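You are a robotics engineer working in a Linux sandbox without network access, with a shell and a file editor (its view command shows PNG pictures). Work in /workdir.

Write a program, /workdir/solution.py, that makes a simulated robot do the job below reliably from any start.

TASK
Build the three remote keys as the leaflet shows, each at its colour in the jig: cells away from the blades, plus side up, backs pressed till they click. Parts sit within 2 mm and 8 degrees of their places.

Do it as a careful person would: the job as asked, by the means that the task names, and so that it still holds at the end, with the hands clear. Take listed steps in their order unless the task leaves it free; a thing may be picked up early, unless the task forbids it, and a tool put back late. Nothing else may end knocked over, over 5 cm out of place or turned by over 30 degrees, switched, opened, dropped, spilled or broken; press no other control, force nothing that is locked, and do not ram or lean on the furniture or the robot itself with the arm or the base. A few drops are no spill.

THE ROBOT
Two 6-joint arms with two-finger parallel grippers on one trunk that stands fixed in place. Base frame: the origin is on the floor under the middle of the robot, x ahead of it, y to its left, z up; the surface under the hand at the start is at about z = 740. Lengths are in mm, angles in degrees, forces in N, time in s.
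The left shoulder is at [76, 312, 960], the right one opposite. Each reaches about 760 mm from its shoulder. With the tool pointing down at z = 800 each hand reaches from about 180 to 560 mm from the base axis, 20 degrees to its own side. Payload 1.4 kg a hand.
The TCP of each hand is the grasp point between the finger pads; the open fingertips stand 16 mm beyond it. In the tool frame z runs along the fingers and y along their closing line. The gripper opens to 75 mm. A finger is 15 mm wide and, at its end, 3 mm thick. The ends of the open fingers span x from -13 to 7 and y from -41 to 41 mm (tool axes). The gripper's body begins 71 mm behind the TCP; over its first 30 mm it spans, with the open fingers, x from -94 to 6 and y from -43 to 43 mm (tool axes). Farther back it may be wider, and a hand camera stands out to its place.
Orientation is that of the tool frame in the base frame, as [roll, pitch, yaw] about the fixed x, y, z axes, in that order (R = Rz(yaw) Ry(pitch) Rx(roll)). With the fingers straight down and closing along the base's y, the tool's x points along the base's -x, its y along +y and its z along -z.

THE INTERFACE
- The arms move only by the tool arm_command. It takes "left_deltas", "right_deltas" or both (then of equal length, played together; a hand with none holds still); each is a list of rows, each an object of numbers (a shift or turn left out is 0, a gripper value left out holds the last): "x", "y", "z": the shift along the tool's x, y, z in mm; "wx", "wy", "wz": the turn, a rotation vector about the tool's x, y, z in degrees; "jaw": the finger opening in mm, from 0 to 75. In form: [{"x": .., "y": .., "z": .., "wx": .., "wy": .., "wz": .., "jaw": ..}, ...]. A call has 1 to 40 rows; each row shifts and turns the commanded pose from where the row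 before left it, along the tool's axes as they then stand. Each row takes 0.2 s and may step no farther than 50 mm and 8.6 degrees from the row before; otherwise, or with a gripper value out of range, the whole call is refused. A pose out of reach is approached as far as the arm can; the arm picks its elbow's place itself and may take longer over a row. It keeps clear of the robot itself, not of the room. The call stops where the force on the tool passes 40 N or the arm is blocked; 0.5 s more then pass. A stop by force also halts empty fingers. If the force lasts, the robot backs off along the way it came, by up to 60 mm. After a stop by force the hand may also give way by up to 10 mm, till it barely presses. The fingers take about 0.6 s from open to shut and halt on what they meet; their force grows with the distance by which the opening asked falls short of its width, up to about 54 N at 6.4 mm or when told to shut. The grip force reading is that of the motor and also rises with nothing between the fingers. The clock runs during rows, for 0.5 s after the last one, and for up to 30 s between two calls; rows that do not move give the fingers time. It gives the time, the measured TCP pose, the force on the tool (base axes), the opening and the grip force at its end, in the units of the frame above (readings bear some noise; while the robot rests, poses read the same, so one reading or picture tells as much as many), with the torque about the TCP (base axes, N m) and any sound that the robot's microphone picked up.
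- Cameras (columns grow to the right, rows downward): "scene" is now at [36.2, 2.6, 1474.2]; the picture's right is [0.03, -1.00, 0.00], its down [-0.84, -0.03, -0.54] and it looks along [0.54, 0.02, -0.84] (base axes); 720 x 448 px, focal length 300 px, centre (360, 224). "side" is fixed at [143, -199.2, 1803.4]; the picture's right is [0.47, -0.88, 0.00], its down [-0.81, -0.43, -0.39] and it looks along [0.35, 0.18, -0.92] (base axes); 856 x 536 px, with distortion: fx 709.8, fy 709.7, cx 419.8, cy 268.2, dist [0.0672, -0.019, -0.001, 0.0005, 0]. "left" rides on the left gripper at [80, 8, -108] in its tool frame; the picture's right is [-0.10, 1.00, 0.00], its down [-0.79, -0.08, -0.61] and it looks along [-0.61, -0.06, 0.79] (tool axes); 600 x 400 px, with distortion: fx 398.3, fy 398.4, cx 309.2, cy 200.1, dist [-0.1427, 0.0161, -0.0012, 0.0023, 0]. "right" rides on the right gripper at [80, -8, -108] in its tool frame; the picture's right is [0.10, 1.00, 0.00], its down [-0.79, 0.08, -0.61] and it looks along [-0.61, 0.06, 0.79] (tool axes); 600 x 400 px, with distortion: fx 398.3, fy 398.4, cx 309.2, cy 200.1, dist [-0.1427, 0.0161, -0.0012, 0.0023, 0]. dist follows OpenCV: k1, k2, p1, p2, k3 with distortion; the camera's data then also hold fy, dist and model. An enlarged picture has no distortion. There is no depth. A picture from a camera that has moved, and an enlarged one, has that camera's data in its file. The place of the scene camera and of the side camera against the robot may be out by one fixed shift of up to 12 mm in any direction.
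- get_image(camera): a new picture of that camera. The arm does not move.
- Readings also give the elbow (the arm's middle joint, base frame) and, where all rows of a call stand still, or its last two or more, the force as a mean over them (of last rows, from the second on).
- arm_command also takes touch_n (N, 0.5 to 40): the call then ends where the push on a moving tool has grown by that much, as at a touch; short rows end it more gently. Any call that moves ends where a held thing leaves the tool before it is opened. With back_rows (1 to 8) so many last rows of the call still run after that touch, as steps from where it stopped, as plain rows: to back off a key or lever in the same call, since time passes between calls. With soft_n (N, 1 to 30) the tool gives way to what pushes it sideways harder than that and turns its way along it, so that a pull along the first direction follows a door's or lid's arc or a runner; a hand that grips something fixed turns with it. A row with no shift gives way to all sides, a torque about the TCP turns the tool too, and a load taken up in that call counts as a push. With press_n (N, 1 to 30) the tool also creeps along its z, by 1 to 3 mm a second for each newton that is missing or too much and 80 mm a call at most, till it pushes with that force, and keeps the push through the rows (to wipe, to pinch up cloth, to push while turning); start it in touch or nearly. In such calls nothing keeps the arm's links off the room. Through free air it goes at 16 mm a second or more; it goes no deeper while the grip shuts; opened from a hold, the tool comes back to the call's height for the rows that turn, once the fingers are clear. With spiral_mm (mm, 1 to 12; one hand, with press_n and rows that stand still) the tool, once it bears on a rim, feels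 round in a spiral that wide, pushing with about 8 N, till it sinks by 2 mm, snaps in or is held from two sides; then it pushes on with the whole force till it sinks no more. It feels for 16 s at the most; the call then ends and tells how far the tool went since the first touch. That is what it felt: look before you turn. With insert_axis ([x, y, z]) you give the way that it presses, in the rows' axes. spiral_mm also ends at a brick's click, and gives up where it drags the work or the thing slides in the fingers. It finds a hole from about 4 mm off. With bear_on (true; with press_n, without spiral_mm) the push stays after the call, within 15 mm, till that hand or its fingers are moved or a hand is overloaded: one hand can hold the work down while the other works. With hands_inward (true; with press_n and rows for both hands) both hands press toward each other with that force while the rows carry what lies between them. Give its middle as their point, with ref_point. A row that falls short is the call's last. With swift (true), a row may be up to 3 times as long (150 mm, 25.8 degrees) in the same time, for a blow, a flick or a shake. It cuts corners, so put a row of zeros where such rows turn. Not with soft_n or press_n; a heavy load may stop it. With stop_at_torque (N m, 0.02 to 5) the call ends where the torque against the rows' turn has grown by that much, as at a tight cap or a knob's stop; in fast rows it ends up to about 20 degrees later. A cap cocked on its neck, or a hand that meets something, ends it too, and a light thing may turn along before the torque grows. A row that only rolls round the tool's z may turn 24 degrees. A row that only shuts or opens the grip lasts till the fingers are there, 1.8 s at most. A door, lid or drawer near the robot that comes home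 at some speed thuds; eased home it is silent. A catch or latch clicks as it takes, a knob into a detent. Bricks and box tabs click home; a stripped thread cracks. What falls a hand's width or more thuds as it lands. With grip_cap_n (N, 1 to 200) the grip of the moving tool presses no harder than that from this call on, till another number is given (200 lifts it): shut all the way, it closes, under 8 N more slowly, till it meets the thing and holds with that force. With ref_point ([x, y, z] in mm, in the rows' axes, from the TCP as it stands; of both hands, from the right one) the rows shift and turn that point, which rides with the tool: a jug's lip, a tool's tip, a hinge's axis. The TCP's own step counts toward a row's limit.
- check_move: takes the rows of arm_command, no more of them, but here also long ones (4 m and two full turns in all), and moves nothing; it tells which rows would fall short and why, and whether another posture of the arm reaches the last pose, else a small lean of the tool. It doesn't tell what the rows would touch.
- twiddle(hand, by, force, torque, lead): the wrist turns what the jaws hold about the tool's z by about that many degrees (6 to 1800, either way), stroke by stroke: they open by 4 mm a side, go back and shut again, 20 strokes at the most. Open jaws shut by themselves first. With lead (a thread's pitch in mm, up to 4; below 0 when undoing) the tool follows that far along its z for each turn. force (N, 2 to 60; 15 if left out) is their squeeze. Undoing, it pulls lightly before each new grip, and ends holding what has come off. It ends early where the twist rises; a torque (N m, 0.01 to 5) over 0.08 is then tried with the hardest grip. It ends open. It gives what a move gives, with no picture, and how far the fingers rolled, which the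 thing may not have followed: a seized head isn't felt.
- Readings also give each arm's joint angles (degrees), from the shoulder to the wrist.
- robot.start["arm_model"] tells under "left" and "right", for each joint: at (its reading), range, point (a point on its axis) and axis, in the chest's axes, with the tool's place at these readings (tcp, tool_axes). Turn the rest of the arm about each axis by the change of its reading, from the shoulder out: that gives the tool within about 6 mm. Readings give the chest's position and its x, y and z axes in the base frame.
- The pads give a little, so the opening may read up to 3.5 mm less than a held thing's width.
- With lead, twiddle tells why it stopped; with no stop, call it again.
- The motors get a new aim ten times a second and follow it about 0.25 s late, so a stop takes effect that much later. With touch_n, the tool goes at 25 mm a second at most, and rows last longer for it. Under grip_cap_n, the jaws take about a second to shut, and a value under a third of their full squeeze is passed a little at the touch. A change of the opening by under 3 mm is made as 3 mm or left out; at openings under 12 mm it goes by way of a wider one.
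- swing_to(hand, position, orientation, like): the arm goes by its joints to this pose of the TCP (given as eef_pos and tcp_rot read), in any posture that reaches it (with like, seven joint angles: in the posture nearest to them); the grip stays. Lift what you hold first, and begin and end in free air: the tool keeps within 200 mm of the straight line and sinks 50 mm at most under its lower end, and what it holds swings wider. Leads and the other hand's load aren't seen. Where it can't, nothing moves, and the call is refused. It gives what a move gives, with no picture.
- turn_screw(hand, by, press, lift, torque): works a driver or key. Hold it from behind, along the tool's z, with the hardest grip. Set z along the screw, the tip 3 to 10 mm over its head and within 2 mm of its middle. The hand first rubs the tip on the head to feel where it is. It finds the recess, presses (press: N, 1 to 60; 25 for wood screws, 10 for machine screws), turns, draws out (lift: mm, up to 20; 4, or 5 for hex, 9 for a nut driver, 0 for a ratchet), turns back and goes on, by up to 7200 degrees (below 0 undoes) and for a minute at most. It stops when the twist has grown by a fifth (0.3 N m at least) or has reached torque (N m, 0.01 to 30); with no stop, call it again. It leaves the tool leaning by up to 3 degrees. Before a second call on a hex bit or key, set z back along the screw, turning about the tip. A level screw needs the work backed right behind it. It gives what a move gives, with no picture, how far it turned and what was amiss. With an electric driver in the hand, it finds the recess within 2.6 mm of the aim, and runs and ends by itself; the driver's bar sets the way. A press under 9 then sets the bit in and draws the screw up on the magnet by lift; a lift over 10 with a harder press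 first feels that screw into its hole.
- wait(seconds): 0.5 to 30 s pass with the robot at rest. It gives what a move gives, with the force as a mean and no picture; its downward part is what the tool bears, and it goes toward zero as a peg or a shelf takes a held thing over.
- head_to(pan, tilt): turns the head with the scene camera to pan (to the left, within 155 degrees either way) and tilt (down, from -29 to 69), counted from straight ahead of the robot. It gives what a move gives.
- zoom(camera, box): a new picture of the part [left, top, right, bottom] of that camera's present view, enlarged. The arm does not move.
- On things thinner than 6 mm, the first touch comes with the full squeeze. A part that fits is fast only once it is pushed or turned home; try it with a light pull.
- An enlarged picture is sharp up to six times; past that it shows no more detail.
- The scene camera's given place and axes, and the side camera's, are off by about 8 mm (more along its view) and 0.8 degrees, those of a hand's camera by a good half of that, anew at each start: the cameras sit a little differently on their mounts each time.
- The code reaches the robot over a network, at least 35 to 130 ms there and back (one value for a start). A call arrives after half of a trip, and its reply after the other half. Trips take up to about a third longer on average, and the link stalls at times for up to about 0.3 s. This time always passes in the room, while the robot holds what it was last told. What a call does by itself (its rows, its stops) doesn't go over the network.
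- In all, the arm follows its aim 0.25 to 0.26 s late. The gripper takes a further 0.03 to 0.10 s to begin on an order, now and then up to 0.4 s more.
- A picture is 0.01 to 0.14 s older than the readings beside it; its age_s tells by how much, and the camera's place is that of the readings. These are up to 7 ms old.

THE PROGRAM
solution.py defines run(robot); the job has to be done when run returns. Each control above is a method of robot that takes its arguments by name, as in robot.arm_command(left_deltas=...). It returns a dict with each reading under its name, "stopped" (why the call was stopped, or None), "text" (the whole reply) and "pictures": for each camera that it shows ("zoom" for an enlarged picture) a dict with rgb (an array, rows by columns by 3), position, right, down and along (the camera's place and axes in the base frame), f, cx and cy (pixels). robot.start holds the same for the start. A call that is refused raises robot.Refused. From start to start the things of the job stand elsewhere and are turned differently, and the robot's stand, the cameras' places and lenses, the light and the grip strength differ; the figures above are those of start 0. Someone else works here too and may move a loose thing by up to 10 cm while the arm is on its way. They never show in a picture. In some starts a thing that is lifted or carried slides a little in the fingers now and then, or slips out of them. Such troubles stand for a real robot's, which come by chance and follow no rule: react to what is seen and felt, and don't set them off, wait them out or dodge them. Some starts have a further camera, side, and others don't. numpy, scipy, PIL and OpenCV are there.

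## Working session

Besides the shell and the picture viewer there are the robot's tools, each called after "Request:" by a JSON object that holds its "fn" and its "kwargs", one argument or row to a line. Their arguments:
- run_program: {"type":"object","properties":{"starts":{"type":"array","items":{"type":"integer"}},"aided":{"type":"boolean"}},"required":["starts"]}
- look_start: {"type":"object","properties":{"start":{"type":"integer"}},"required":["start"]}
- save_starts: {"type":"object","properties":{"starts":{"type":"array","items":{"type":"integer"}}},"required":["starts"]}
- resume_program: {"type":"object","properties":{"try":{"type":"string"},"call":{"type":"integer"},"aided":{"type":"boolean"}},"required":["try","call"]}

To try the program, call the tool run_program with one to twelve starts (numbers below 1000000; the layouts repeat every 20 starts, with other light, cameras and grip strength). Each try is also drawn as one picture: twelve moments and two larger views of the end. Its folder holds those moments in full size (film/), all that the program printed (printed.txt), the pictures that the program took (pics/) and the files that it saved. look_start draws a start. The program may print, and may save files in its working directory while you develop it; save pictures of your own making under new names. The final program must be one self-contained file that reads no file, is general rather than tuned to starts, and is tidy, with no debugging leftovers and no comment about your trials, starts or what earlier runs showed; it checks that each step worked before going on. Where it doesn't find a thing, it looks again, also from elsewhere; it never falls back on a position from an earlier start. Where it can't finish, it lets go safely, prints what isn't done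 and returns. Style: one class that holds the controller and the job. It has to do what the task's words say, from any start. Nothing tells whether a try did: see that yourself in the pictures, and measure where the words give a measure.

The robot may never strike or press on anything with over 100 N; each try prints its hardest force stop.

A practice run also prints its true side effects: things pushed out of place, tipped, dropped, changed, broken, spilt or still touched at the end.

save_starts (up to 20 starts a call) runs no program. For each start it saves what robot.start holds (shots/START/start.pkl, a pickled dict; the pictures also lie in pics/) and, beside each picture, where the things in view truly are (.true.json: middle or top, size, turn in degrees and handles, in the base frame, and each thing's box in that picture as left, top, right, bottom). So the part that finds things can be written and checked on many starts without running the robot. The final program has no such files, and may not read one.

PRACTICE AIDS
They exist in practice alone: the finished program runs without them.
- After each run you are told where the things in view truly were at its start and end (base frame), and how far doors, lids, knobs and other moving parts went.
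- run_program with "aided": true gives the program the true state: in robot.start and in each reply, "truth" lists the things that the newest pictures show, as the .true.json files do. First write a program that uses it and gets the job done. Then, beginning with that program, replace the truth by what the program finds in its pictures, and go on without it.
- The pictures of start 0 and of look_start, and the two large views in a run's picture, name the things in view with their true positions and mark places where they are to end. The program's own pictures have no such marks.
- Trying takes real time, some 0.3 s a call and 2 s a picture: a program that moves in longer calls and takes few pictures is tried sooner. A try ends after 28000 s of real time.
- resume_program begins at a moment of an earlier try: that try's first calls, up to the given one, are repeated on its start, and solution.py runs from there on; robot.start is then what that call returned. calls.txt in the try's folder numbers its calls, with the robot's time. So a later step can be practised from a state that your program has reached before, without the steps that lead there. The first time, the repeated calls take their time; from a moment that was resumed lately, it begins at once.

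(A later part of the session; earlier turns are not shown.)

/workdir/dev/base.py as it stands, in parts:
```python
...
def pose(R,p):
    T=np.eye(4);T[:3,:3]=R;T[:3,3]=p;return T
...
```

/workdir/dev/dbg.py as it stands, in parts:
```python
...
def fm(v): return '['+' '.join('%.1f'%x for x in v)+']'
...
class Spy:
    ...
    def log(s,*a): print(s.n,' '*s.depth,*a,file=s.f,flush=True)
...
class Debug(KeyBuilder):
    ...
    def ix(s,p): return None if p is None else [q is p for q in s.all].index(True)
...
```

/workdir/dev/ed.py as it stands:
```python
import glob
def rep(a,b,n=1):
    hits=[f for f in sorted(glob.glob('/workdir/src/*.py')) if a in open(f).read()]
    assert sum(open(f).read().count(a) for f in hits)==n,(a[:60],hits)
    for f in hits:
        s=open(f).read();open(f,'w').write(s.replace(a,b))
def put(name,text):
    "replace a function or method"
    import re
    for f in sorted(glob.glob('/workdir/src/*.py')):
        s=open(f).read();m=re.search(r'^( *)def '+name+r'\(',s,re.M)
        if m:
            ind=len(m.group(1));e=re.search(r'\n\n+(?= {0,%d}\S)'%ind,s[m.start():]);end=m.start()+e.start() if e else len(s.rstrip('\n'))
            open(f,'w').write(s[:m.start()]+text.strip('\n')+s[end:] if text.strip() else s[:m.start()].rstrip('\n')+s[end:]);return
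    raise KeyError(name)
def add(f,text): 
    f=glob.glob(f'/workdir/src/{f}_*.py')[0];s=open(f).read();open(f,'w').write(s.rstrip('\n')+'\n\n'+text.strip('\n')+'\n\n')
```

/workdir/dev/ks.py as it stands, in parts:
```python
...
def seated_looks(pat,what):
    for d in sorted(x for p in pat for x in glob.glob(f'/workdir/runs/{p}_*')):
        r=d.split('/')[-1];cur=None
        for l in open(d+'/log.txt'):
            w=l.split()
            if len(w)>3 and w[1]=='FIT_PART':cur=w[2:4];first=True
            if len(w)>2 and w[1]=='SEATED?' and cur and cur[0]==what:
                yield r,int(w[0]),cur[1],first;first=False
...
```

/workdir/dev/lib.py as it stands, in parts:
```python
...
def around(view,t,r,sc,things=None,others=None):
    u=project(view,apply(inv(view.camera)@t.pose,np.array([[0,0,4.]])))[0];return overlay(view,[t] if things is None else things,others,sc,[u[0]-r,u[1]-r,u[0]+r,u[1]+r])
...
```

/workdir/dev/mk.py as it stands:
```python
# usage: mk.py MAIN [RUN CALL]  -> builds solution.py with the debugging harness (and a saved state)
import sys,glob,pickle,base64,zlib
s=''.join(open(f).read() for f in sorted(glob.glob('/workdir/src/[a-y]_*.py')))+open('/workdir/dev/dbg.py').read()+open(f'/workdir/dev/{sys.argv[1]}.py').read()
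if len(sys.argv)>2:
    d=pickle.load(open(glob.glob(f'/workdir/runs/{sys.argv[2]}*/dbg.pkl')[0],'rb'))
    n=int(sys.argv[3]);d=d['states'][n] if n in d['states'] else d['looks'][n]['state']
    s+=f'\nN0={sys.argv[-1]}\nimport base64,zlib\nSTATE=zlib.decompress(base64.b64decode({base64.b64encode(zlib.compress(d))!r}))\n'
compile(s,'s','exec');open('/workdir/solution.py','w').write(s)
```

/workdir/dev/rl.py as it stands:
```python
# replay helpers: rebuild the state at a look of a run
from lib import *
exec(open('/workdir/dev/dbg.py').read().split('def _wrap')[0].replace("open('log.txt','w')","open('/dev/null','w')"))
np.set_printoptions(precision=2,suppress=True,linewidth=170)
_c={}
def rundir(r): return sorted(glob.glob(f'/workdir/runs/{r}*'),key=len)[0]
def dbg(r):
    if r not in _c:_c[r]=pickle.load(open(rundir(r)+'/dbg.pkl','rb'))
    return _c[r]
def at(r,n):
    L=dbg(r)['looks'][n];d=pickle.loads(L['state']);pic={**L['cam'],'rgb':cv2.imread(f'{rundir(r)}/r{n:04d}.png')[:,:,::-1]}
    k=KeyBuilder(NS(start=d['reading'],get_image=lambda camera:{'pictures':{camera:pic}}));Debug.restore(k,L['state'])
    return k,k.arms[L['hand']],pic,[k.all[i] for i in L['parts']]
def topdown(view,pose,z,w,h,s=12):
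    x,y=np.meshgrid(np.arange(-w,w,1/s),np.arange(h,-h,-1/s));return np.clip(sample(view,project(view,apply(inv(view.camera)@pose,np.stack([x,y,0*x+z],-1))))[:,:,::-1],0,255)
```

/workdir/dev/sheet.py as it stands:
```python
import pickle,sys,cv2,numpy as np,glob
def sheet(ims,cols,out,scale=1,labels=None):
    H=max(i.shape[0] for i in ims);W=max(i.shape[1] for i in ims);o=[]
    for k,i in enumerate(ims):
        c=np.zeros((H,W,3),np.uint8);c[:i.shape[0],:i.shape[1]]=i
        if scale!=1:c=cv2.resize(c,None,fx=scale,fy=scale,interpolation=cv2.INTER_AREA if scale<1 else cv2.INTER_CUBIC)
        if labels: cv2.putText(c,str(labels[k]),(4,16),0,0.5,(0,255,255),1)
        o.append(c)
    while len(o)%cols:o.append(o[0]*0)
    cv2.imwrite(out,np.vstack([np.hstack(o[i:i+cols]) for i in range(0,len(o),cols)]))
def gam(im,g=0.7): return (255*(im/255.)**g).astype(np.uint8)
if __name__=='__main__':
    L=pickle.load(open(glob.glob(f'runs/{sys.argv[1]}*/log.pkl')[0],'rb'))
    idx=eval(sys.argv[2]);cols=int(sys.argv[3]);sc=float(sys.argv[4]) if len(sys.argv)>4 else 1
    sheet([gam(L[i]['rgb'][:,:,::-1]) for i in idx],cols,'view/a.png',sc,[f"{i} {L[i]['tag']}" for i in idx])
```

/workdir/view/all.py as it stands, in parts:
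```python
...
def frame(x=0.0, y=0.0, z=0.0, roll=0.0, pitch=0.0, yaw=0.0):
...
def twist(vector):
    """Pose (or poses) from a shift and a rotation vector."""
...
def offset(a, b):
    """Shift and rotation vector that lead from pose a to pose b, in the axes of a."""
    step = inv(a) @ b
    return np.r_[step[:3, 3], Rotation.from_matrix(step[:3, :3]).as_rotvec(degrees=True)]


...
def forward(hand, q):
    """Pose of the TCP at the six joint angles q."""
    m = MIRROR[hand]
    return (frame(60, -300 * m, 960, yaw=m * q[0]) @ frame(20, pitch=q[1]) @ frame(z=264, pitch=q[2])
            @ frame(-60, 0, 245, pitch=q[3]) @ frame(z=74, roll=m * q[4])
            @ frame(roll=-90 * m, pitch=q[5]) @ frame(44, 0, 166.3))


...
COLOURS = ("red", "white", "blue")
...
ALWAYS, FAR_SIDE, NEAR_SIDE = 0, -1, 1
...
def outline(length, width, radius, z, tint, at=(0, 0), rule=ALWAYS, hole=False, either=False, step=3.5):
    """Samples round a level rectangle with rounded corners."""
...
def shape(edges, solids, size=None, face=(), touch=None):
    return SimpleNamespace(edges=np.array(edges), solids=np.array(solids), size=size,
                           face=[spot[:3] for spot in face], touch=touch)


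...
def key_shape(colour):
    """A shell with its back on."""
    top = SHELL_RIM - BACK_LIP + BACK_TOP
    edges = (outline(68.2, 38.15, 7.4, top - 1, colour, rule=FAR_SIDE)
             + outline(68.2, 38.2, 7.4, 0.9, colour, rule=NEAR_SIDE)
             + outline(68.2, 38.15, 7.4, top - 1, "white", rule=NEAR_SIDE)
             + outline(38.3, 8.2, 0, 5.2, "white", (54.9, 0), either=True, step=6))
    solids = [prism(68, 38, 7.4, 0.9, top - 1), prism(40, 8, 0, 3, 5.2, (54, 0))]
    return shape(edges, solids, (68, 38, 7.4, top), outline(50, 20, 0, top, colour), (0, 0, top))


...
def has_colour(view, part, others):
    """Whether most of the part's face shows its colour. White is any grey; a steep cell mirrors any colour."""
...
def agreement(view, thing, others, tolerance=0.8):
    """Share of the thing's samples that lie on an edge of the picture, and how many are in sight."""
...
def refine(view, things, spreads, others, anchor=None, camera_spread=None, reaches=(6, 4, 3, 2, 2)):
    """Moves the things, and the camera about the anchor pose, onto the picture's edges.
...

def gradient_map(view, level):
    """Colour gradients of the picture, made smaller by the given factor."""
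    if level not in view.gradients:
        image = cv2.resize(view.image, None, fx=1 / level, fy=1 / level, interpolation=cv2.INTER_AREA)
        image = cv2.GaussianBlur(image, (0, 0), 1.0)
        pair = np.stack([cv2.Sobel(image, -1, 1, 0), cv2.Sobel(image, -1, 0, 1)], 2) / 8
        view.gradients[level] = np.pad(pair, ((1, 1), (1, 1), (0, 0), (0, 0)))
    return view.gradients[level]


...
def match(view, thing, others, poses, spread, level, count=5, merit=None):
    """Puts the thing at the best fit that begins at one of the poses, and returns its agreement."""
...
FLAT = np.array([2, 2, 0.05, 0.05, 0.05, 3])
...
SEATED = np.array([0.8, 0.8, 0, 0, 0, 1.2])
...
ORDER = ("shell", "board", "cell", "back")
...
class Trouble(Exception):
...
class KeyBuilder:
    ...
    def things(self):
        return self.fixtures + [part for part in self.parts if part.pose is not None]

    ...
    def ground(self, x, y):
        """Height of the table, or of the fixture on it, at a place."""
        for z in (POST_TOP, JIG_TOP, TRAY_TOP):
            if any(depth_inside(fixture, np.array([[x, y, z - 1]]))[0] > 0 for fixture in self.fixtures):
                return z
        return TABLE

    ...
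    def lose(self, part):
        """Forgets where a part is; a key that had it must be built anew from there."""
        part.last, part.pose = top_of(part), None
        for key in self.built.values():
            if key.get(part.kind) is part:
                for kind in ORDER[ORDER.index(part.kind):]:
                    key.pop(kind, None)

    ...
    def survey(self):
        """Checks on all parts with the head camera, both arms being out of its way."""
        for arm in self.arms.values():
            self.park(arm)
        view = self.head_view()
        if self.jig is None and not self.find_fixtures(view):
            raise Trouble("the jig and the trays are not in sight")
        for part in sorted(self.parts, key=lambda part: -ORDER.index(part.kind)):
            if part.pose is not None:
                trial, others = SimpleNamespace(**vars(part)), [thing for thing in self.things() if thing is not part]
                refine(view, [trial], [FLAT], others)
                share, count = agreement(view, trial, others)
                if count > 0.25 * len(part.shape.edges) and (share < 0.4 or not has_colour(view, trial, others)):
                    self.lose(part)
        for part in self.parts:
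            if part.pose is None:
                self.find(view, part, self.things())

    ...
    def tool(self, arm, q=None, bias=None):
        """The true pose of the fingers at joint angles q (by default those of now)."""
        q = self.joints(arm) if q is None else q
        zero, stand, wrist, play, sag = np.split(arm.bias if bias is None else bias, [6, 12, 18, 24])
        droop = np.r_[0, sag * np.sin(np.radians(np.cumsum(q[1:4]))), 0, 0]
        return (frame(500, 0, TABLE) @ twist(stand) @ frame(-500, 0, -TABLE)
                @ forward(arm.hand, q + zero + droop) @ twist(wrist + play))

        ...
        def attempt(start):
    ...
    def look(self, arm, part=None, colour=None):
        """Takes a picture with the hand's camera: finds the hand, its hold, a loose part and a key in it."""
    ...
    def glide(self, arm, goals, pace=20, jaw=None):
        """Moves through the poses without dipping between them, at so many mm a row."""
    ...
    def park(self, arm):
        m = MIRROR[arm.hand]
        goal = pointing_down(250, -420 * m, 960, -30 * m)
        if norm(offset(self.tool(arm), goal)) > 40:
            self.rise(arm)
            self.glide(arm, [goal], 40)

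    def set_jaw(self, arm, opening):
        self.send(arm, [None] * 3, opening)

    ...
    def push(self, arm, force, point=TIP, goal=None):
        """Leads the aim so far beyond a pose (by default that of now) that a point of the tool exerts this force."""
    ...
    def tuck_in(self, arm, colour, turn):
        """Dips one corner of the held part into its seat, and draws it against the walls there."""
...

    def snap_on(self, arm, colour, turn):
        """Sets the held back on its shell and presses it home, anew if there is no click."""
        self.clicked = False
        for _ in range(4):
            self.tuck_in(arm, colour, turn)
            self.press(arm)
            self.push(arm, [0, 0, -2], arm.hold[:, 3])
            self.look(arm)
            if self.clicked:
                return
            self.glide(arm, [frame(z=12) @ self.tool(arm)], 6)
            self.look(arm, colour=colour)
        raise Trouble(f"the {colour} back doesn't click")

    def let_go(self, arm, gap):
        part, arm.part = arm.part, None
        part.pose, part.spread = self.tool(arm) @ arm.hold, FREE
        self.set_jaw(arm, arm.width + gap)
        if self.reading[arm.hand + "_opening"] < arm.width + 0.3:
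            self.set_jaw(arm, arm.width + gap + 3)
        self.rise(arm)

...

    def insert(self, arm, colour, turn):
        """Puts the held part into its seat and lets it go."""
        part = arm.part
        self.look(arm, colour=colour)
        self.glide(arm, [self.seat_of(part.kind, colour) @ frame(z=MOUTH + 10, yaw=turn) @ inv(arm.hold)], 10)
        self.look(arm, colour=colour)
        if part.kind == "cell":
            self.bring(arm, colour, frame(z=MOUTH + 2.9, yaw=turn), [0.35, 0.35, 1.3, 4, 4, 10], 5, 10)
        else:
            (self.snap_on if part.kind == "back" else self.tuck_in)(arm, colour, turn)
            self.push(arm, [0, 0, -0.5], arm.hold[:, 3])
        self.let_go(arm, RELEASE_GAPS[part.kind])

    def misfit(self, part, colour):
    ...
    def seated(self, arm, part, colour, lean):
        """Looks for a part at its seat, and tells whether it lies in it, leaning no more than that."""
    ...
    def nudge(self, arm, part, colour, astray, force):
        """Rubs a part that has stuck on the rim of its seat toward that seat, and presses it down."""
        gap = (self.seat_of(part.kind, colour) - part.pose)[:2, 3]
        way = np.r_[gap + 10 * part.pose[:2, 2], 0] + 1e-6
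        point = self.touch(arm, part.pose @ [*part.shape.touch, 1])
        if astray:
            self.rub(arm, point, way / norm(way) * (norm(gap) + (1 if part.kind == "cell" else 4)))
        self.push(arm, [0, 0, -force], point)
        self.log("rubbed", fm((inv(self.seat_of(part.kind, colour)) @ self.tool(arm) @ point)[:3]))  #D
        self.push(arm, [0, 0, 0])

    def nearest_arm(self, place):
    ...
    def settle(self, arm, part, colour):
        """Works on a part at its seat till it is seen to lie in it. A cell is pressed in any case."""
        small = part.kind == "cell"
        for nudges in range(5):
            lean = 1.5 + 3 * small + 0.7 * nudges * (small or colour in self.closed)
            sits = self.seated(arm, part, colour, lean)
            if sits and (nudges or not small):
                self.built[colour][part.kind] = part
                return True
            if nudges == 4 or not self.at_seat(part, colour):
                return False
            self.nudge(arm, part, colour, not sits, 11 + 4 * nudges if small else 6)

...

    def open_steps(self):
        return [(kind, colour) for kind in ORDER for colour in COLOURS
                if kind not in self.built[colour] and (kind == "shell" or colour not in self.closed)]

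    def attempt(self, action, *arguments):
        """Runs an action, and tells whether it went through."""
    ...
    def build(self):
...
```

View /workdir/view/a.png

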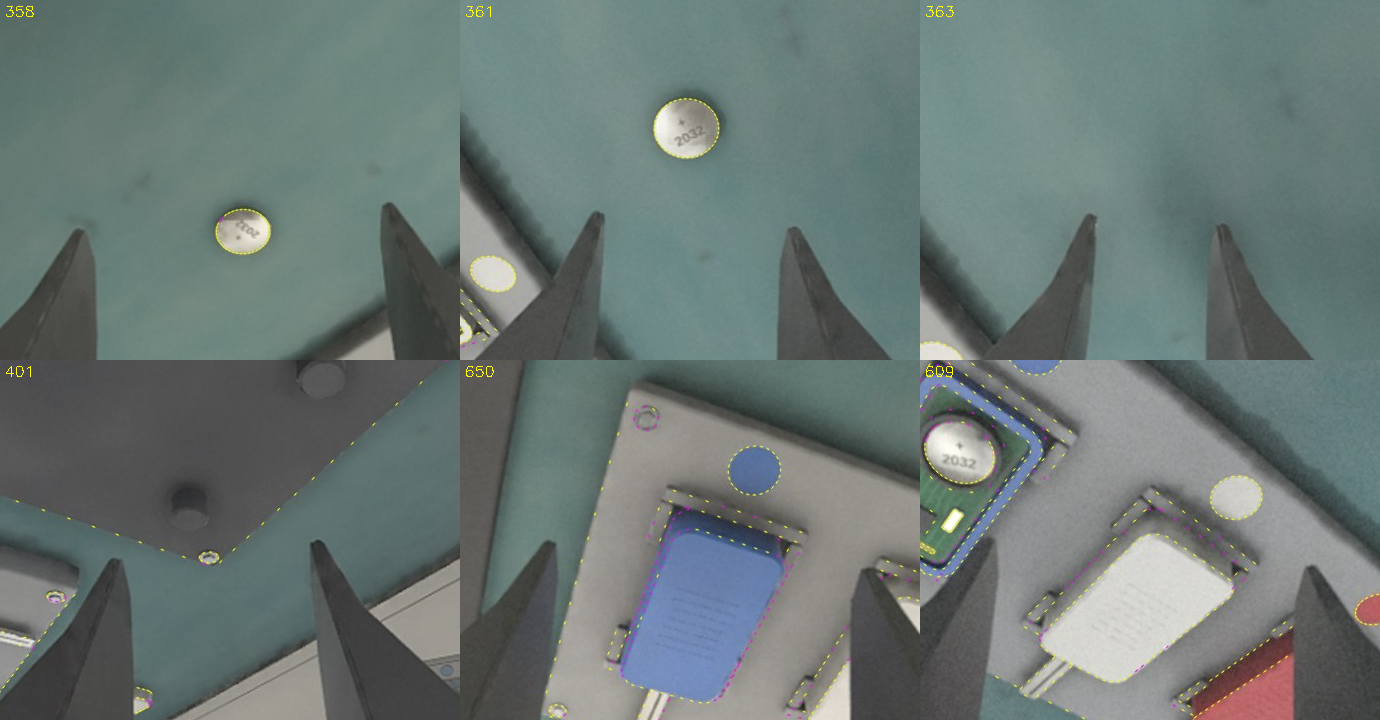

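```bash
cd /workdir/dev; export OMP_NUM_THREADS=1; cat > x.py <<'E'
from ks import *
ims=[];lab=[]
for r,n,c in (('031_start32',650,'blue'),('031_start34',637,'white'),('031_start36',609,'white'),('031_start28',514,'red'),('031_start39',643,'red'),('031_start32',686,'blue')):
    k,arm,pic,P=at(r,n);v=k.look(arm);p=k.all[COLOURS.index(c)];ot=[o for o in v.others if o is not p]
    seat=k.nests[c];o=''
    for i in range(4):
        s=match(v,p,ot,seat@twist(k.rng.normal(size=(300,6))*SEATED),SEATED,2,2);o+=' %.2f %s'%(s,offset(seat,p.pose)[[0,1,5]])
    print(r,o)
    ims.append(cv2.resize(around(v,p,85,2.6,others=ot),(440,440)));lab.append(r[4:])
sheet(ims,3,'/workdir/view/a.png',1,lab)
E
python3 x.py
```

```text
031_start32  0.56 [ 0.47 -0.41 -0.14] 0.75 [-0.48 -0.43 -0.16] 0.55 [ 0.58 -0.43 -0.13] 0.56 [ 0.41 -0.42 -0.12]
031_start34  0.74 [1.45 0.5  0.14] 0.74 [1.46 0.53 0.08] 0.74 [1.42 0.5  0.12] 0.74 [1.47 0.51 0.13]
031_start36  0.89 [-0.57 -0.42  0.24] 0.90 [-0.56 -0.45  0.28] 0.89 [-0.59 -0.43  0.27] 0.90 [-0.58 -0.43  0.28]
031_start28  0.73 [0.18 0.5  0.02] 0.73 [0.18 0.49 0.09] 0.74 [0.1  0.49 0.03] 0.73 [0.12 0.47 0.12]
031_start39  0.54 [1.9  0.47 0.01] 0.54 [ 1.88  0.52 -0.06] 0.55 [1.93 0.46 0.01] 0.52 [1.78 0.49 0.01]
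031_start32  0.79 [ 0.58  0.77 -0.14] 0.78 [ 0.57  0.75 -0.05] 0.78 [ 0.6   0.77 -0.18] 0.80 [ 0.61  0.76 -0.2 ]
```

View /workdir/view/a.png

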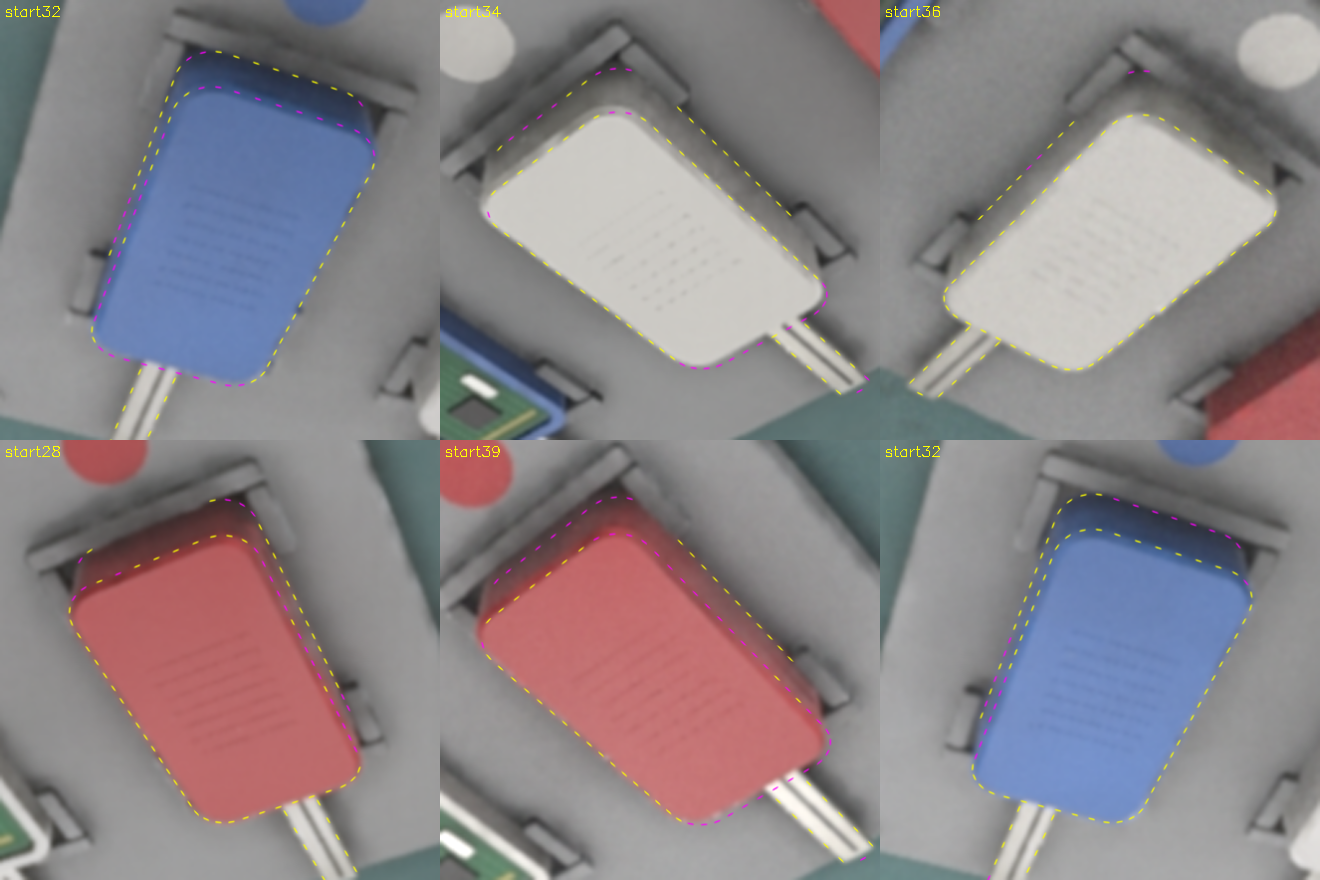

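```bash
cd /workdir/dev; export OMP_NUM_THREADS=1; cat > e.py <<'E'
from ed import *
rep('''             + outline(68.2, 38.15, 7.4, top - 1, "white", rule=NEAR_SIDE)
''','')
E
python3 e.py; cat > x.py <<'E'
from ks import *
o=[]
for r,n,c,first in seated_looks([sys.argv[1]],'back'):
    if not first:continue
    k,arm,pic,P=at(r,n);p=k.all[COLOURS.index(c)];k.view_from=lambda *a:None;L=[];k.log=lambda *a:L.append(a)
    p.pose=k.nests[c];ok=k.seated(arm,p,c,1.5);a=L[0]
    o.append(f"{c[0]} {a[2].split()[-1][:-1]} {a[4]} {a[5]}{'' if ok else ' NO'}")
print(' | '.join(o))
E
(python3 x.py 029 >/tmp/a & python3 x.py 031 > /tmp/b; wait); cat /tmp/a /tmp/b
```

```text
Traceback (most recent call last):
Traceback (most recent call last):
  File "/workdir/dev/x.py", line 6, in <module>
    p.pose=k.nests[c];ok=k.seated(arm,p,c,1.5);a=L[0]
                         ~~~~~~~~^^^^^^^^^^^^^
  File "/workdir/view/all.py", line 1390, in seated
    self.log("SEATED?", part.kind, fm([*self.misfit(free, colour), slope(free.pose)]), "flat", fm(self.misfit(flat, colour)[[0, 1, 3]]), "%.2f %.2f" % (share, free_share))  #D
                                   ^^
NameError: name 'fm' is not defined
  File "/workdir/dev/x.py", line 6, in <module>
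    p.pose=k.nests[c];ok=k.seated(arm,p,c,1.5);a=L[0]
                         ~~~~~~~~^^^^^^^^^^^^^
  File "/workdir/view/all.py", line 1390, in seated
    self.log("SEATED?", part.kind, fm([*self.misfit(free, colour), slope(free.pose)]), "flat", fm(self.misfit(flat, colour)[[0, 1, 3]]), "%.2f %.2f" % (share, free_share))  #D
                                   ^^
NameError: name 'fm' is not defined
```

```bash
cd /workdir/dev; export OMP_NUM_THREADS=1; echo "def fm(v): return '['+' '.join('%.1f'%x for x in v)+']'" >> lib.py
(python3 x.py 029 >/tmp/a & python3 x.py 031 > /tmp/b; wait); cat /tmp/a /tmp/b
```

```text
r 0.3 [0.6 0.4 0.4] 0.90 0.90 | w 5.2 [-0.3 -0.6 -0.0] 0.92 0.93 | b 0.5 [-0.3 -0.6 0.1] 0.91 0.91 | r 0.6 [-0.2 -0.3 0.1] 0.93 0.94 | w 2.4 [-0.4 -0.6 -0.0] 0.91 0.84 | b 2.4 [-0.3 -0.7 0.2] 0.91 0.88 | r 0.6 [0.9 -0.0 -0.9] 0.83 0.87 | w 8.1 [0.5 -0.3 -0.2] 0.76 0.65 | b 0.4 [0.2 -0.4 0.1] 0.92 0.90 | r 0.4 [-0.6 -0.6 -0.1] 0.94 0.96 | w 5.2 [0.1 -0.5 0.2] 0.72 0.76 NO | b 9.3 [-0.5 -0.5 0.1] 0.92 0.85 | r 0.1 [-0.1 -0.5 -0.1] 0.97 0.97 | w 4.4 [-0.2 -0.0 0.2] 0.88 0.79 | b 0.3 [-0.1 -0.7 0.2] 0.88 0.86 | r 0.4 [0.3 -0.4 0.2] 0.93 0.91 | w 5.4 [0.9 0.0 -0.5] 0.71 0.77 NO | b 9.5 [0.4 -0.3 0.1] 0.82 0.91 NO
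r 10.6 [0.3 0.5 0.1] 0.87 0.84 | w 20.0 [0.2 -0.2 -0.4] 0.83 0.71 | b 0.4 [-0.4 -0.4 0.0] 0.98 0.99 | r 0.6 [0.1 -0.3 0.6] 0.94 0.95 | w 9.4 [-0.2 -0.6 0.2] 0.94 0.86 | b 2.8 [-0.4 -0.4 -0.1] 0.87 0.92 NO | r 0.4 [-0.2 -0.5 0.0] 0.97 0.98 | w 9.2 [-0.2 -0.4 -0.2] 0.82 0.85 NO | b 0.6 [-0.5 -0.7 0.2] 0.89 0.89 | r 0.9 [-0.2 -0.3 0.0] 0.93 0.92 | w 0.4 [-0.2 0.5 0.0] 0.95 0.96 | b 0.1 [-0.4 -0.7 0.0] 0.95 0.95 | r 0.5 [0.1 -0.4 -0.1] 0.94 0.88 | w 12.6 [-0.0 -0.2 -0.1] 0.77 0.60 | b 10.2 [0.6 -0.1 -0.0] 0.82 0.81 | r 0.6 [-0.2 -0.4 -0.2] 0.92 0.97 | w 4.4 [-0.1 -0.2 0.0] 0.89 0.75 | b 0.3 [-0.4 -0.4 0.1] 0.94 0.95 | r 8.7 [0.3 0.5 -0.1] 0.86 0.84 | w 3.2 [0.6 -0.1 0.0] 0.78 0.85 NO | b 0.4 [-0.4 -0.6 0.2] 0.93 0.94
```

```bash
cd /workdir/dev; export OMP_NUM_THREADS=1; cat > x.py <<'E'
from rl import *
R={}
for d in sorted(glob.glob(f'/workdir/runs/{sys.argv[1]}_*')):
    r=d.split('/')[-1]
    for l in open(d+'/log.txt'):
        w=l.split()
        if len(w)>3 and w[1]=='INSERT':
            n=int(w[0])+1;k,arm,pic,P=at(r,n)
            if not k.built[w[3]]:continue
            v=k.look(arm,colour=w[3])
            for p in k.built[w[3]].values():
                ot=[o for o in v.others if o is not p];s,c=agreement(v,p,ot)
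                R.setdefault((arm.part.kind,p.kind),[]).append((round(s,2),c,bool(has_colour(v,p,ot))))
for a,b in R.items(): print(a,sorted(b)[:4],'min count',min(x[1] for x in b),'colour fails',sum(not x[2] for x in b))
E
(python3 x.py 029 >/tmp/a & python3 x.py 031 > /tmp/b; wait); cat /tmp/a /tmp/b
```

```text
('board', 'shell') [(0.81, 91, True), (0.81, 97, True), (0.84, 100, True), (0.86, 49, True)] min count 49 colour fails 0
('cell', 'shell') [(0.76, 115, True), (0.79, 87, True), (0.8, 112, True), (0.81, 108, True)] min count 85 colour fails 0
('cell', 'board') [(0.56, 109, True), (0.7, 113, True), (0.73, 68, True), (0.74, 114, True)] min count 68 colour fails 0
('back', 'shell') [(0.8, 50, True), (0.84, 42, True), (0.89, 51, True), (0.92, 39, True)] min count 31 colour fails 0
('back', 'board') [(0.0, 8, True), (0.12, 17, True), (0.12, 21, True), (0.2, 14, True)] min count 8 colour fails 0
('back', 'cell') [(0.0, 3, True), (0.17, 30, True), (0.33, 23, True), (0.34, 10, True)] min count 3 colour fails 0
('board', 'shell') [(0.81, 96, True), (0.82, 106, True), (0.84, 109, True), (0.85, 100, True)] min count 96 colour fails 0
('cell', 'shell') [(0.82, 101, True), (0.82, 102, True), (0.85, 85, True), (0.89, 89, True)] min count 71 colour fails 0
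('cell', 'board') [(0.68, 111, True), (0.7, 54, True), (0.73, 111, True), (0.74, 71, True)] min count 54 colour fails 0
('back', 'shell') [(0.61, 30, True), (0.71, 30, True), (0.79, 44, True), (0.82, 57, True)] min count 30 colour fails 0
('back', 'board') [(0.0, 9, True), (0.1, 20, True), (0.16, 26, True), (0.16, 34, True)] min count 9 colour fails 0
('back', 'cell') [(0.0, 3, True), (0.0, 6, True), (0.0, 6, True), (0.0, 8, True)] min count 3 colour fails 0
```

```bash
cd /workdir/dev; export OMP_NUM_THREADS=1; cat > e.py <<'E'
from ed import *
rep('''        for part in sorted(self.parts, key=lambda part: -ORDER.index(part.kind)):
            if part.pose is not None:
                trial, others = SimpleNamespace(**vars(part)), [thing for thing in self.things() if thing is not part]
                refine(view, [trial], [FLAT], others)
                share, count = agreement(view, trial, others)
                if count > 0.25 * len(part.shape.edges) and (share < 0.4 or not has_colour(view, trial, others)):
                    self.lose(part)
''','''        for part in sorted(self.parts, key=lambda part: -ORDER.index(part.kind)):
            if part.pose is not None and is_gone(view, part, self.things()):
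                self.lose(part)
''')
rep('''def gradient_map(view, level):''','''def is_gone(view, part, things):
    """Whether the part's place is in sight, and the part is not there."""
    trial, others = SimpleNamespace(**vars(part)), [thing for thing in things if thing is not part]
    refine(view, [trial], [FLAT], others)
    share, count = agreement(view, trial, others)
    return count > 10 + 0.08 * len(part.shape.edges) and (share < 0.4 or not has_colour(view, trial, others))


def gradient_map(view, level):''')
rep('''        part = arm.part
        self.look(arm, colour=colour)
        self.glide(arm, [self.seat_of''','''        part = arm.part
        self.check_seat(arm, colour)
        self.glide(arm, [self.seat_of''')
rep('''    def insert(self, arm, colour, turn):''','''    def check_seat(self, arm, colour):
        """Makes sure that what the held part goes into is still there."""
        view = self.look(arm, colour=colour)
        base = self.built[colour].get("board" if arm.part.kind == "cell" else "shell")
        if base and is_gone(view, base, view.others):
            self.lose(base)
            raise Trouble(f"the {base.kind} of the {colour} key has left its place")

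    def insert(self, arm, colour, turn):''')
put('press','''
    def press(self, arm, point, limit):
        """Presses a back down, harder and harder till it clicks."""
        for force in range(8, limit + 1, 3):
            if self.clicked:
                break
            self.push(arm, [0, 0, -force], point)
        self.log("pressed", force - 3 * self.clicked, fm(self.reading[arm.hand + "_ft_force"]))  #D
''')
put('snap_on','''
    def snap_on(self, arm, colour, turn):
        """Sets the held back on its shell and presses it home, anew if there is no click."""
        self.clicked = False
        for limit in (23, 26, 29, 32):
            self.tuck_in(arm, colour, turn)
            self.set_jaw(arm, arm.width - 8)
            self.press(arm, arm.hold[:, 3], limit)
            self.push(arm, [0, 0, -2], arm.hold[:, 3])
            self.look(arm)
            if self.clicked:
                return
            self.glide(arm, [frame(z=25) @ self.tool(arm)], 6)
            self.check_seat(arm, colour)
        raise Trouble(f"the {colour} back doesn't click")
''')
rep('''        else:
            (self.snap_on if part.kind == "back" else self.tuck_in)(arm, colour, turn)
            self.push(arm, [0, 0, -0.5], arm.hold[:, 3])
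''','''        elif part.kind == "back":
            self.snap_on(arm, colour, turn)
        else:
            self.tuck_in(arm, colour, turn)
            self.push(arm, [0, 0, -0.5], arm.hold[:, 3])
''')
rep('''        self.push(arm, [0, 0, -force], point)
        self.log("rubbed"''','''        self.push(arm, [0, 0, -force], point)
        if colour in self.closed:
            self.press(arm, point, 26)
        self.log("rubbed"''')
rep('''            lean = 1.5 + 3 * small + 0.7 * nudges * (small or colour in self.closed)
''','''            lean = 4.5 + 0.7 * nudges if small else 90 if colour in self.closed else 1.5
''')
rep('''        for arm in self.arms.values():
            self.attempt(self.park, arm)
''','''        for arm in self.arms.values():
            self.attempt(self.withdraw, arm)
''')
rep('''    def open_steps(self):''','''    def withdraw(self, arm):
        """Lays down what the hand still holds, right where it is, and takes the hand clear."""
        if arm.part:
            x, y, z = arm.part.pose[:3, 3]
            self.attempt(self.glide, arm, [frame(z=self.ground(x, y) + 3 - z) @ self.tool(arm)], 3)
            self.let_go(arm, 8)
        self.park(arm)

    def open_steps(self):''')
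E
python3 e.py
cat > m3.py <<'E'
# fault injection: drops parts in mid-carry
def main(k):
    rng=np.random.default_rng(int(sum(k.robot.start['left_eef_pos'])*10)+7);done={}
    real=k.robot.r.arm_command
    def arm_command(**a):
        for arm in k.arms.values():
            rows=a.get(arm.hand+'_deltas')
            if rows and arm.part and len(rows)>6 and forward(arm.hand,arm.aim)[2,3]>795 and done.get(k.ix(arm.part),0)<1 and rng.random()<.3:
                done[k.ix(arm.part)]=1;i=int(rng.integers(len(rows)//2,len(rows)));rows[i]['jaw']=min(arm.width+4,75)
                k.log('INJECT',arm.part.kind,i,len(rows));rows+=[{},{},{'jaw':arm.jaw},{},{}]
        return real(**a)
    k.robot.r=SimpleNamespace(**{n:getattr(k.robot.r,n) for n in('get_image','zoom','swing_to','head_to')},arm_command=arm_command)
    k.build()
E
sed -i "s/'DRAG','TURN_OVER')/'DRAG','TURN_OVER','INJECT')/" sm; python3 mk.py m3
```

```text
(no output)
```

Request:
{"fn": "run_program", "kwargs": {
  "starts": [41,42,45,55],
  "aided": true
}}

```text
start 41: the program ran to its end; ended at 928 s after 944 calls; force stops 1, the hardest at 40 N; side effects: none; picture: runs/032_start41/film.png
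truly, at the start (base frame, mm): key shell middle [489.0, 237.0, 759.0], turned -87.0 degrees; circuit board middle [478.0, -195.0, 759.0], turned -90.0 degrees; coin cell middle [572.0, 281.0, 748.0], turned -83.0 degrees; key shell middle [493.0, 167.0, 759.0], turned -90.0 degrees; circuit board middle [478.0, -259.0, 759.0], turned -90.0 degrees; coin cell middle [575.0, 240.0, 748.0], turned -93.0 degrees; key shell middle [489.0, 297.0, 759.0], turned -89.0 degrees; circuit board middle [481.0, -319.0, 759.0], turned -92.0 degrees; coin cell middle [591.0, 178.0, 753.0], turned -85.0 degrees; key back middle [568.0, -407.0, 744.0], turned -6.0 degrees; key back middle [568.0, -195.0, 754.0], turned -90.0 degrees; key back middle [668.0, -314.0, 744.0], turned -23.0 degrees
truly, at the end (base frame, mm): key shell middle [517.0, 61.0, 756.0], turned -90.0 degrees; circuit board middle [498.0, -15.0, 759.0], turned -90.0 degrees; coin cell middle [482.0, 60.0, 760.0], turned -95.0 degrees; key shell middle [517.0, -14.0, 756.0], turned -90.0 degrees; circuit board middle [498.0, 61.0, 759.0], turned -89.0 degrees; coin cell middle [483.0, -15.0, 760.0], turned -112.0 degrees; key shell middle [477.0, -89.0, 757.0], turned 90.0 degrees; circuit board middle [497.0, -88.0, 759.0], turned -90.0 degrees; coin cell middle [482.0, -89.0, 760.0], turned -24.0 degrees; key back middle [497.0, 61.0, 763.0], turned 90.0 degrees; key back middle [497.0, -14.0, 763.0], turned -90.0 degrees; key back middle [497.0, -89.0, 764.0], turned 90.0 degrees
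fit_part: a shell has left the fingers
fit_part: a shell has left the fingers
fit_part: a board has left the fingers
fit_part: a board has left the fingers
fit_part: stopped in row 2 (right hand): the force on the tool passed its limit at 40 N (the readings are from after the stop); the commanded pose is now the measured one
fit_part: a cell has left the fingers
fit_part: a cell has left the fingers
fit_part: a back has left the fingers

start 42: the program ran to its end; ended at 988 s after 895 calls; force stops 0; side effects: none; picture: runs/032_start42/film.png
truly, at the start (base frame, mm): key shell middle [479.0, 232.0, 759.0], turned -88.0 degrees; circuit board middle [461.0, -199.0, 759.0], turned -90.0 degrees; coin cell middle [575.0, 270.0, 748.0], turned -92.0 degrees; key shell middle [480.0, 160.0, 759.0], turned -86.0 degrees; circuit board middle [460.0, -263.0, 759.0], turned -90.0 degrees; coin cell middle [573.0, 227.0, 757.0], turned -90.0 degrees; key shell middle [478.0, 298.0, 759.0], turned -91.0 degrees; circuit board middle [471.0, -321.0, 759.0], turned -86.0 degrees; coin cell middle [570.0, 172.0, 754.0], turned -91.0 degrees; key back middle [575.0, -387.0, 747.0], turned -165.0 degrees; key back middle [551.0, -199.0, 754.0], turned -90.0 degrees; key back middle [550.0, -263.0, 754.0], turned -90.0 degrees
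truly, at the end (base frame, mm): key shell middle [501.0, 57.0, 756.0], turned -90.0 degrees; circuit board middle [480.0, 57.0, 759.0], turned -90.0 degrees; coin cell middle [465.0, 57.0, 760.0], turned -152.0 degrees; key shell middle [501.0, -18.0, 756.0], turned -90.0 degrees; circuit board middle [481.0, -18.0, 759.0], turned -89.0 degrees; coin cell middle [466.0, -19.0, 760.0], turned -143.0 degrees; key shell middle [500.0, -93.0, 756.0], turned -90.0 degrees; circuit board middle [480.0, -94.0, 759.0], turned -90.0 degrees; coin cell middle [434.0, 22.0, 754.0], turned 129.0 degrees; key back middle [481.0, 57.0, 763.0], turned -90.0 degrees; key back middle [527.0, -157.0, 748.0], turned -89.0 degrees; key back middle [550.0, -263.0, 754.0], turned -90.0 degrees
fit_part: a shell has left the fingers
fit_part: a shell is nowhere to be seen
fit_part: a board has left the fingers
fit_part: a cell has left the fingers
fit_part: a cell has left the fingers
fit_part: a cell has left the fingers
fit_part: a cell is not where it was
fit_part: the fingers have missed a cell
fit_part: a cell is not where it was
fit_part: a cell is not where it was
fit_part: a cell is not where it was
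fit_part: a back has left the fingers
fit_part: a back has left the fingers
fit_part: stopped in row 7 (right hand): the held thing left the tool; the commanded pose is now the measured one
fit_part: a back is not where it was
fit_part: a pose is out of reach
fit_part: a pose is out of reach
fit_part: a pose is out of reach
not done: the cell of the blue key
not done: the back of the white key
not done: the back of the blue key

start 45: the program ran to its end; ended at 849 s after 809 calls; force stops 0; side effects: none; picture: runs/032_start45/film.png
truly, at the start (base frame, mm): key shell middle [489.0, 202.0, 759.0], turned -93.0 degrees; circuit board middle [455.0, -222.0, 759.0], turned -93.0 degrees; coin cell middle [585.0, 252.0, 754.0], turned -104.0 degrees; key shell middle [484.0, 132.0, 759.0], turned -97.0 degrees; circuit board middle [449.0, -281.0, 759.0], turned -93.0 degrees; coin cell middle [578.0, 183.0, 748.0], turned -98.0 degrees; key shell middle [490.0, 259.0, 759.0], turned -94.0 degrees; circuit board middle [458.0, -346.0, 759.0], turned -95.0 degrees; coin cell middle [573.0, 131.0, 754.0], turned -83.0 degrees; key back middle [539.0, -354.0, 754.0], turned -93.0 degrees; key back middle [583.0, -137.0, 751.0], turned 64.0 degrees; key back middle [542.0, -290.0, 754.0], turned -93.0 degrees
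truly, at the end (base frame, mm): key shell middle [506.0, 31.0, 756.0], turned -93.0 degrees; circuit board middle [485.0, 31.0, 759.0], turned -93.0 degrees; coin cell middle [467.0, -42.0, 760.0], turned 12.0 degrees; key shell middle [502.0, -44.0, 756.0], turned -93.0 degrees; circuit board middle [478.0, -118.0, 759.0], turned -93.0 degrees; coin cell middle [470.0, 33.0, 760.0], turned -125.0 degrees; key shell middle [499.0, -119.0, 756.0], turned -93.0 degrees; circuit board middle [482.0, -44.0, 759.0], turned -92.0 degrees; coin cell middle [463.0, -118.0, 760.0], turned -109.0 degrees; key back middle [486.0, 32.0, 763.0], turned -92.0 degrees; key back middle [482.0, -43.0, 763.0], turned 88.0 degrees; key back middle [479.0, -118.0, 763.0], turned -93.0 degrees
fit_part: a shell has left the fingers
fit_part: a board has left the fingers
fit_part: a board has left the fingers
fit_part: a back has left the fingers
fit_part: a back has left the fingers

start 55: the program ran to its end; ended at 1960 s after 1415 calls; force stops 0; side effects: none; picture: runs/032_start55/film.png
truly, at the start (base frame, mm): key shell middle [453.0, 273.0, 759.0], turned -88.0 degrees; circuit board middle [447.0, -151.0, 759.0], turned -89.0 degrees; coin cell middle [554.0, 324.0, 748.0], turned -87.0 degrees; key shell middle [470.0, 206.0, 759.0], turned -95.0 degrees; circuit board middle [448.0, -215.0, 759.0], turned -89.0 degrees; coin cell middle [536.0, 264.0, 748.0], turned -96.0 degrees; key shell middle [470.0, 337.0, 759.0], turned -83.0 degrees; circuit board middle [449.0, -279.0, 759.0], turned -89.0 degrees; coin cell middle [553.0, 213.0, 757.0], turned -89.0 degrees; key back middle [493.0, -367.0, 744.0], turned -97.0 degrees; key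 back middle [537.0, -150.0, 754.0], turned -89.0 degrees; key back middle [538.0, -214.0, 754.0], turned -89.0 degrees; leaflet middle [748.0, -59.0, 873.0], turned -78.0 degrees
truly, at the end (base frame, mm): key shell middle [526.0, 161.0, 751.0], turned -89.0 degrees; circuit board middle [447.0, -151.0, 759.0], turned -89.0 degrees; coin cell middle [554.0, 324.0, 748.0], turned -87.0 degrees; key shell middle [485.0, 30.0, 756.0], turned -89.0 degrees; circuit board middle [448.0, -215.0, 759.0], turned -89.0 degrees; coin cell middle [498.0, 309.0, 748.0], turned -95.0 degrees; key shell middle [532.0, 33.0, 762.0], turned -89.0 degrees; circuit board middle [466.0, 25.0, 769.0], turned -85.0 degrees; coin cell middle [553.0, 213.0, 757.0], turned -89.0 degrees; key back middle [493.0, -367.0, 744.0], turned -97.0 degrees; key back middle [537.0, -150.0, 754.0], turned -89.0 degrees; key back middle [538.0, -214.0, 754.0], turned -89.0 degrees
fit_part: a shell has left the fingers
fit_part: a shell can't be gripped where it lies
fit_part: a shell can't be gripped where it lies
fit_part: a shell can't be gripped where it lies
fit_part: a shell can't be gripped where it lies
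fit_part: a shell can't be gripped where it lies
fit_part: a shell has left the fingers
fit_part: a shell has left the fingers
fit_part: a shell is nowhere to be seen
fit_part: a shell is nowhere to be seen
fit_part: a shell is nowhere to be seen
fit_part: a shell is nowhere to be seen
fit_part: a shell is nowhere to be seen
fit_part: the board of the white key doesn't go home
fit_part: stopped in row 1 (left hand): the held thing left the tool; the commanded pose is now the measured one
fit_part: a shell is nowhere to be seen
fit_part: a shell is nowhere to be seen
fit_part: a shell is nowhere to be seen
fit_part: a shell is nowhere to be seen
fit_part: a shell is nowhere to be seen
not done: the shell of the red key
not done: the shell of the white key
not done: the shell of the blue key
not done: the board of the red key
not done: the board of the white key
not done: the board of the blue key
not done: the cell of the red key
not done: the cell of the white key
not done: the cell of the blue key
not done: the back of the red key
not done: the back of the white key
not done: the back of the blue key
```

```bash
cd /workdir; dev/sm 032
```

```text
== 032_start41 |17 shR |53 shW INJECT !72 a shell has left the fingers |82 shW |113 shB SD INJECT !148 a shell has left the fingers |158 shB SD (218 sl0.9 xy-0.0,-0.3 0.78/0.89) |228 boR INJECT !243 a board has left the fingers |253 boR SEARCH (295 sl1.8 xy-0.4,-0.7 0.61/0.61) |295 boW SD INJECT !331 a board has left the fingers |341 boW !355 stopped in row 2 (right hand): the force on the tool passed its limit  SD |374 boW |408 boB (439 sl6.0 xy0.9,2.9 0.62/0.82) N (460 sl1.5 xy-0.4,-0.1 0.72/0.75) N |488 ceR INJECT !502 a cell has left the fingers |512 ceR N (553 sl3.8 xy-0.6,0.5 0.95/0.87) |553 ceW (653 sl6.4 xy0.7,-0.2 0.66/1.0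) N |667 ceB SD INJECT !689 a cell has left the fingers |699 ceB SEARCH N |752 baR T809:2.9[-1.5 -2.0 1.1] P11 |819 baW T857:2.5[-2.0 -2.1 1.3] P11 (867 sl4.8 xy-0.3,-0.2 0.79/0.69) |867 baB INJECT !879 a back has left the fingers |889 baB P11 (934 sl10.0 xy-0.4,-0.2 0.79/0.87) END 934
== 032_start42 |17 shR |53 shW INJECT !67 a shell has left the fingers |77 shW SEARCH !105 a shell is nowhere to be seen |115 shW SEARCH |152 shB SD |216 boR (244 sl1.2 xy-0.7,-0.2 0.7/0.76) |244 boW INJECT !258 a board has left the fingers |268 boW |303 boB |395 ceR INJECT !411 a cell has left the fingers |421 ceR (477 sl2.5 xy-0.1,1.2 0.93/0.87) N (489 sl2.8 xy-0.1,1.2 0.96/0.95) |489 ceW INJECT !505 a cell has left the fingers |515 ceW (545 sl3.6 xy0.5,0.2 0.94/1.0) N |559 ceB SD INJECT !578 a cell has left the fingers |588 ceB !592 a cell is not where it was |603 ceB !651 the fingers have missed a cell |662 ceB !666 a cell is not where it was |677 ceB SEARCH !681 a cell is not where it was |691 ceB SEARCH !702 a cell is not where it was |712 baR INJECT !735 a back has left the fingers |745 baR T779:2.5[-1.4 -0.9 1.0] P11 |789 baW INJECT !805 a back has left the fingers |815 baW !837 SLIP |847 baW !849 a back is not where it was |859 baW DRAG !861 a pose is out of reach |871 baW DRAG !873 a pose is out of reach |883 baW DRAG !885 a pose is out of reach END 885
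== 032_start45 |17 shR |61 shW INJECT !78 a shell has left the fingers |88 shW |118 shB SD |185 boR INJECT !199 a board has left the fingers |209 boR |244 boW |277 boB INJECT !291 a board has left the fingers |301 boB |341 ceR N (405 sl4.9 xy-0.4,0.6 0.92/0.82) |405 ceW SD (472 sl4.6 xy0.8,1.1 0.89/1.0) N |486 ceB SD (552 sl0.8 xy1.5,0.7 0.98/1.0) N |576 baR INJECT !609 a back has left the fingers |619 baR SEARCH T666:2.9[-2.4 -1.8 1.2] P11 |676 baW INJECT !695 a back has left the fingers |705 baW T743:2.5[-1.7 -1.5 1.3] P14 (754 sl10.1 xy0.2,-0.5 0.79/0.8) |754 baB T789:2.5[-0.6 -2.2 0.7] P11 END 799
== 032_start55 |17 shR INJECT !37 a shell has left the fingers |47 shR SEARCH DRAG SEARCH DRAG SEARCH DRAG SEARCH DRAG SEARCH !168 a shell can't be gripped where it lies |178 shR DRAG SEARCH DRAG SEARCH DRAG SEARCH DRAG SEARCH !283 a shell can't be gripped where it lies |293 shR DRAG SEARCH DRAG SEARCH DRAG SEARCH DRAG SEARCH !388 a shell can't be gripped where it lies |398 shR DRAG SEARCH DRAG SEARCH DRAG SEARCH DRAG SEARCH !486 a shell can't be gripped where it lies |496 shR DRAG SEARCH DRAG SEARCH DRAG SEARCH DRAG SEARCH !595 a shell can't be gripped where it lies |605 shW INJECT !616 a shell has left the fingers |626 shW |658 shB INJECT !677 a shell has left the fingers |687 shB SEARCH !716 a shell is nowhere to be seen |726 shB SEARCH !755 a shell is nowhere to be seen |765 shB SEARCH !794 a shell is nowhere to be seen |804 shB SEARCH !833 a shell is nowhere to be seen |843 shB SEARCH !872 a shell is nowhere to be seen |882 boW T964:2.9[-1.9 -0.2 12.6] (969 sl16.7 xy-1.8,2.6 0.23/0.81) N (999 sl18.3 xy-2.0,2.8 0.23/0.74) N (1026 sl17.4 xy-1.4,1.5 0.24/0.75) N (1042 sl16.9 xy-0.3,1.7 0.25/0.76) N (1067 sl15.3 xy-1.8,1.0 0.24/0.78) !1067 the board of the white key doesn't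 go home |1077 boW (1079 sl15.4 xy-2.4,-3.4 0.19/0.78) N (1096 sl15.1 xy-0.5,2.3 0.29/0.78) N (1111 sl14.9 xy-1.5,-2.6 0.2/0.85) N (1128 sl15.5 xy-1.4,-1.6 0.3/0.84) N (1142 sl15.7 xy-0.8,-3.5 0.28/0.8) !1205 SLIP |1215 shW SEARCH !1245 a shell is nowhere to be seen |1255 shW SEARCH !1285 a shell is nowhere to be seen |1295 shW SEARCH !1325 a shell is nowhere to be seen |1335 shW SEARCH !1365 a shell is nowhere to be seen |1375 shW SEARCH !1405 a shell is nowhere to be seen END 1405
```

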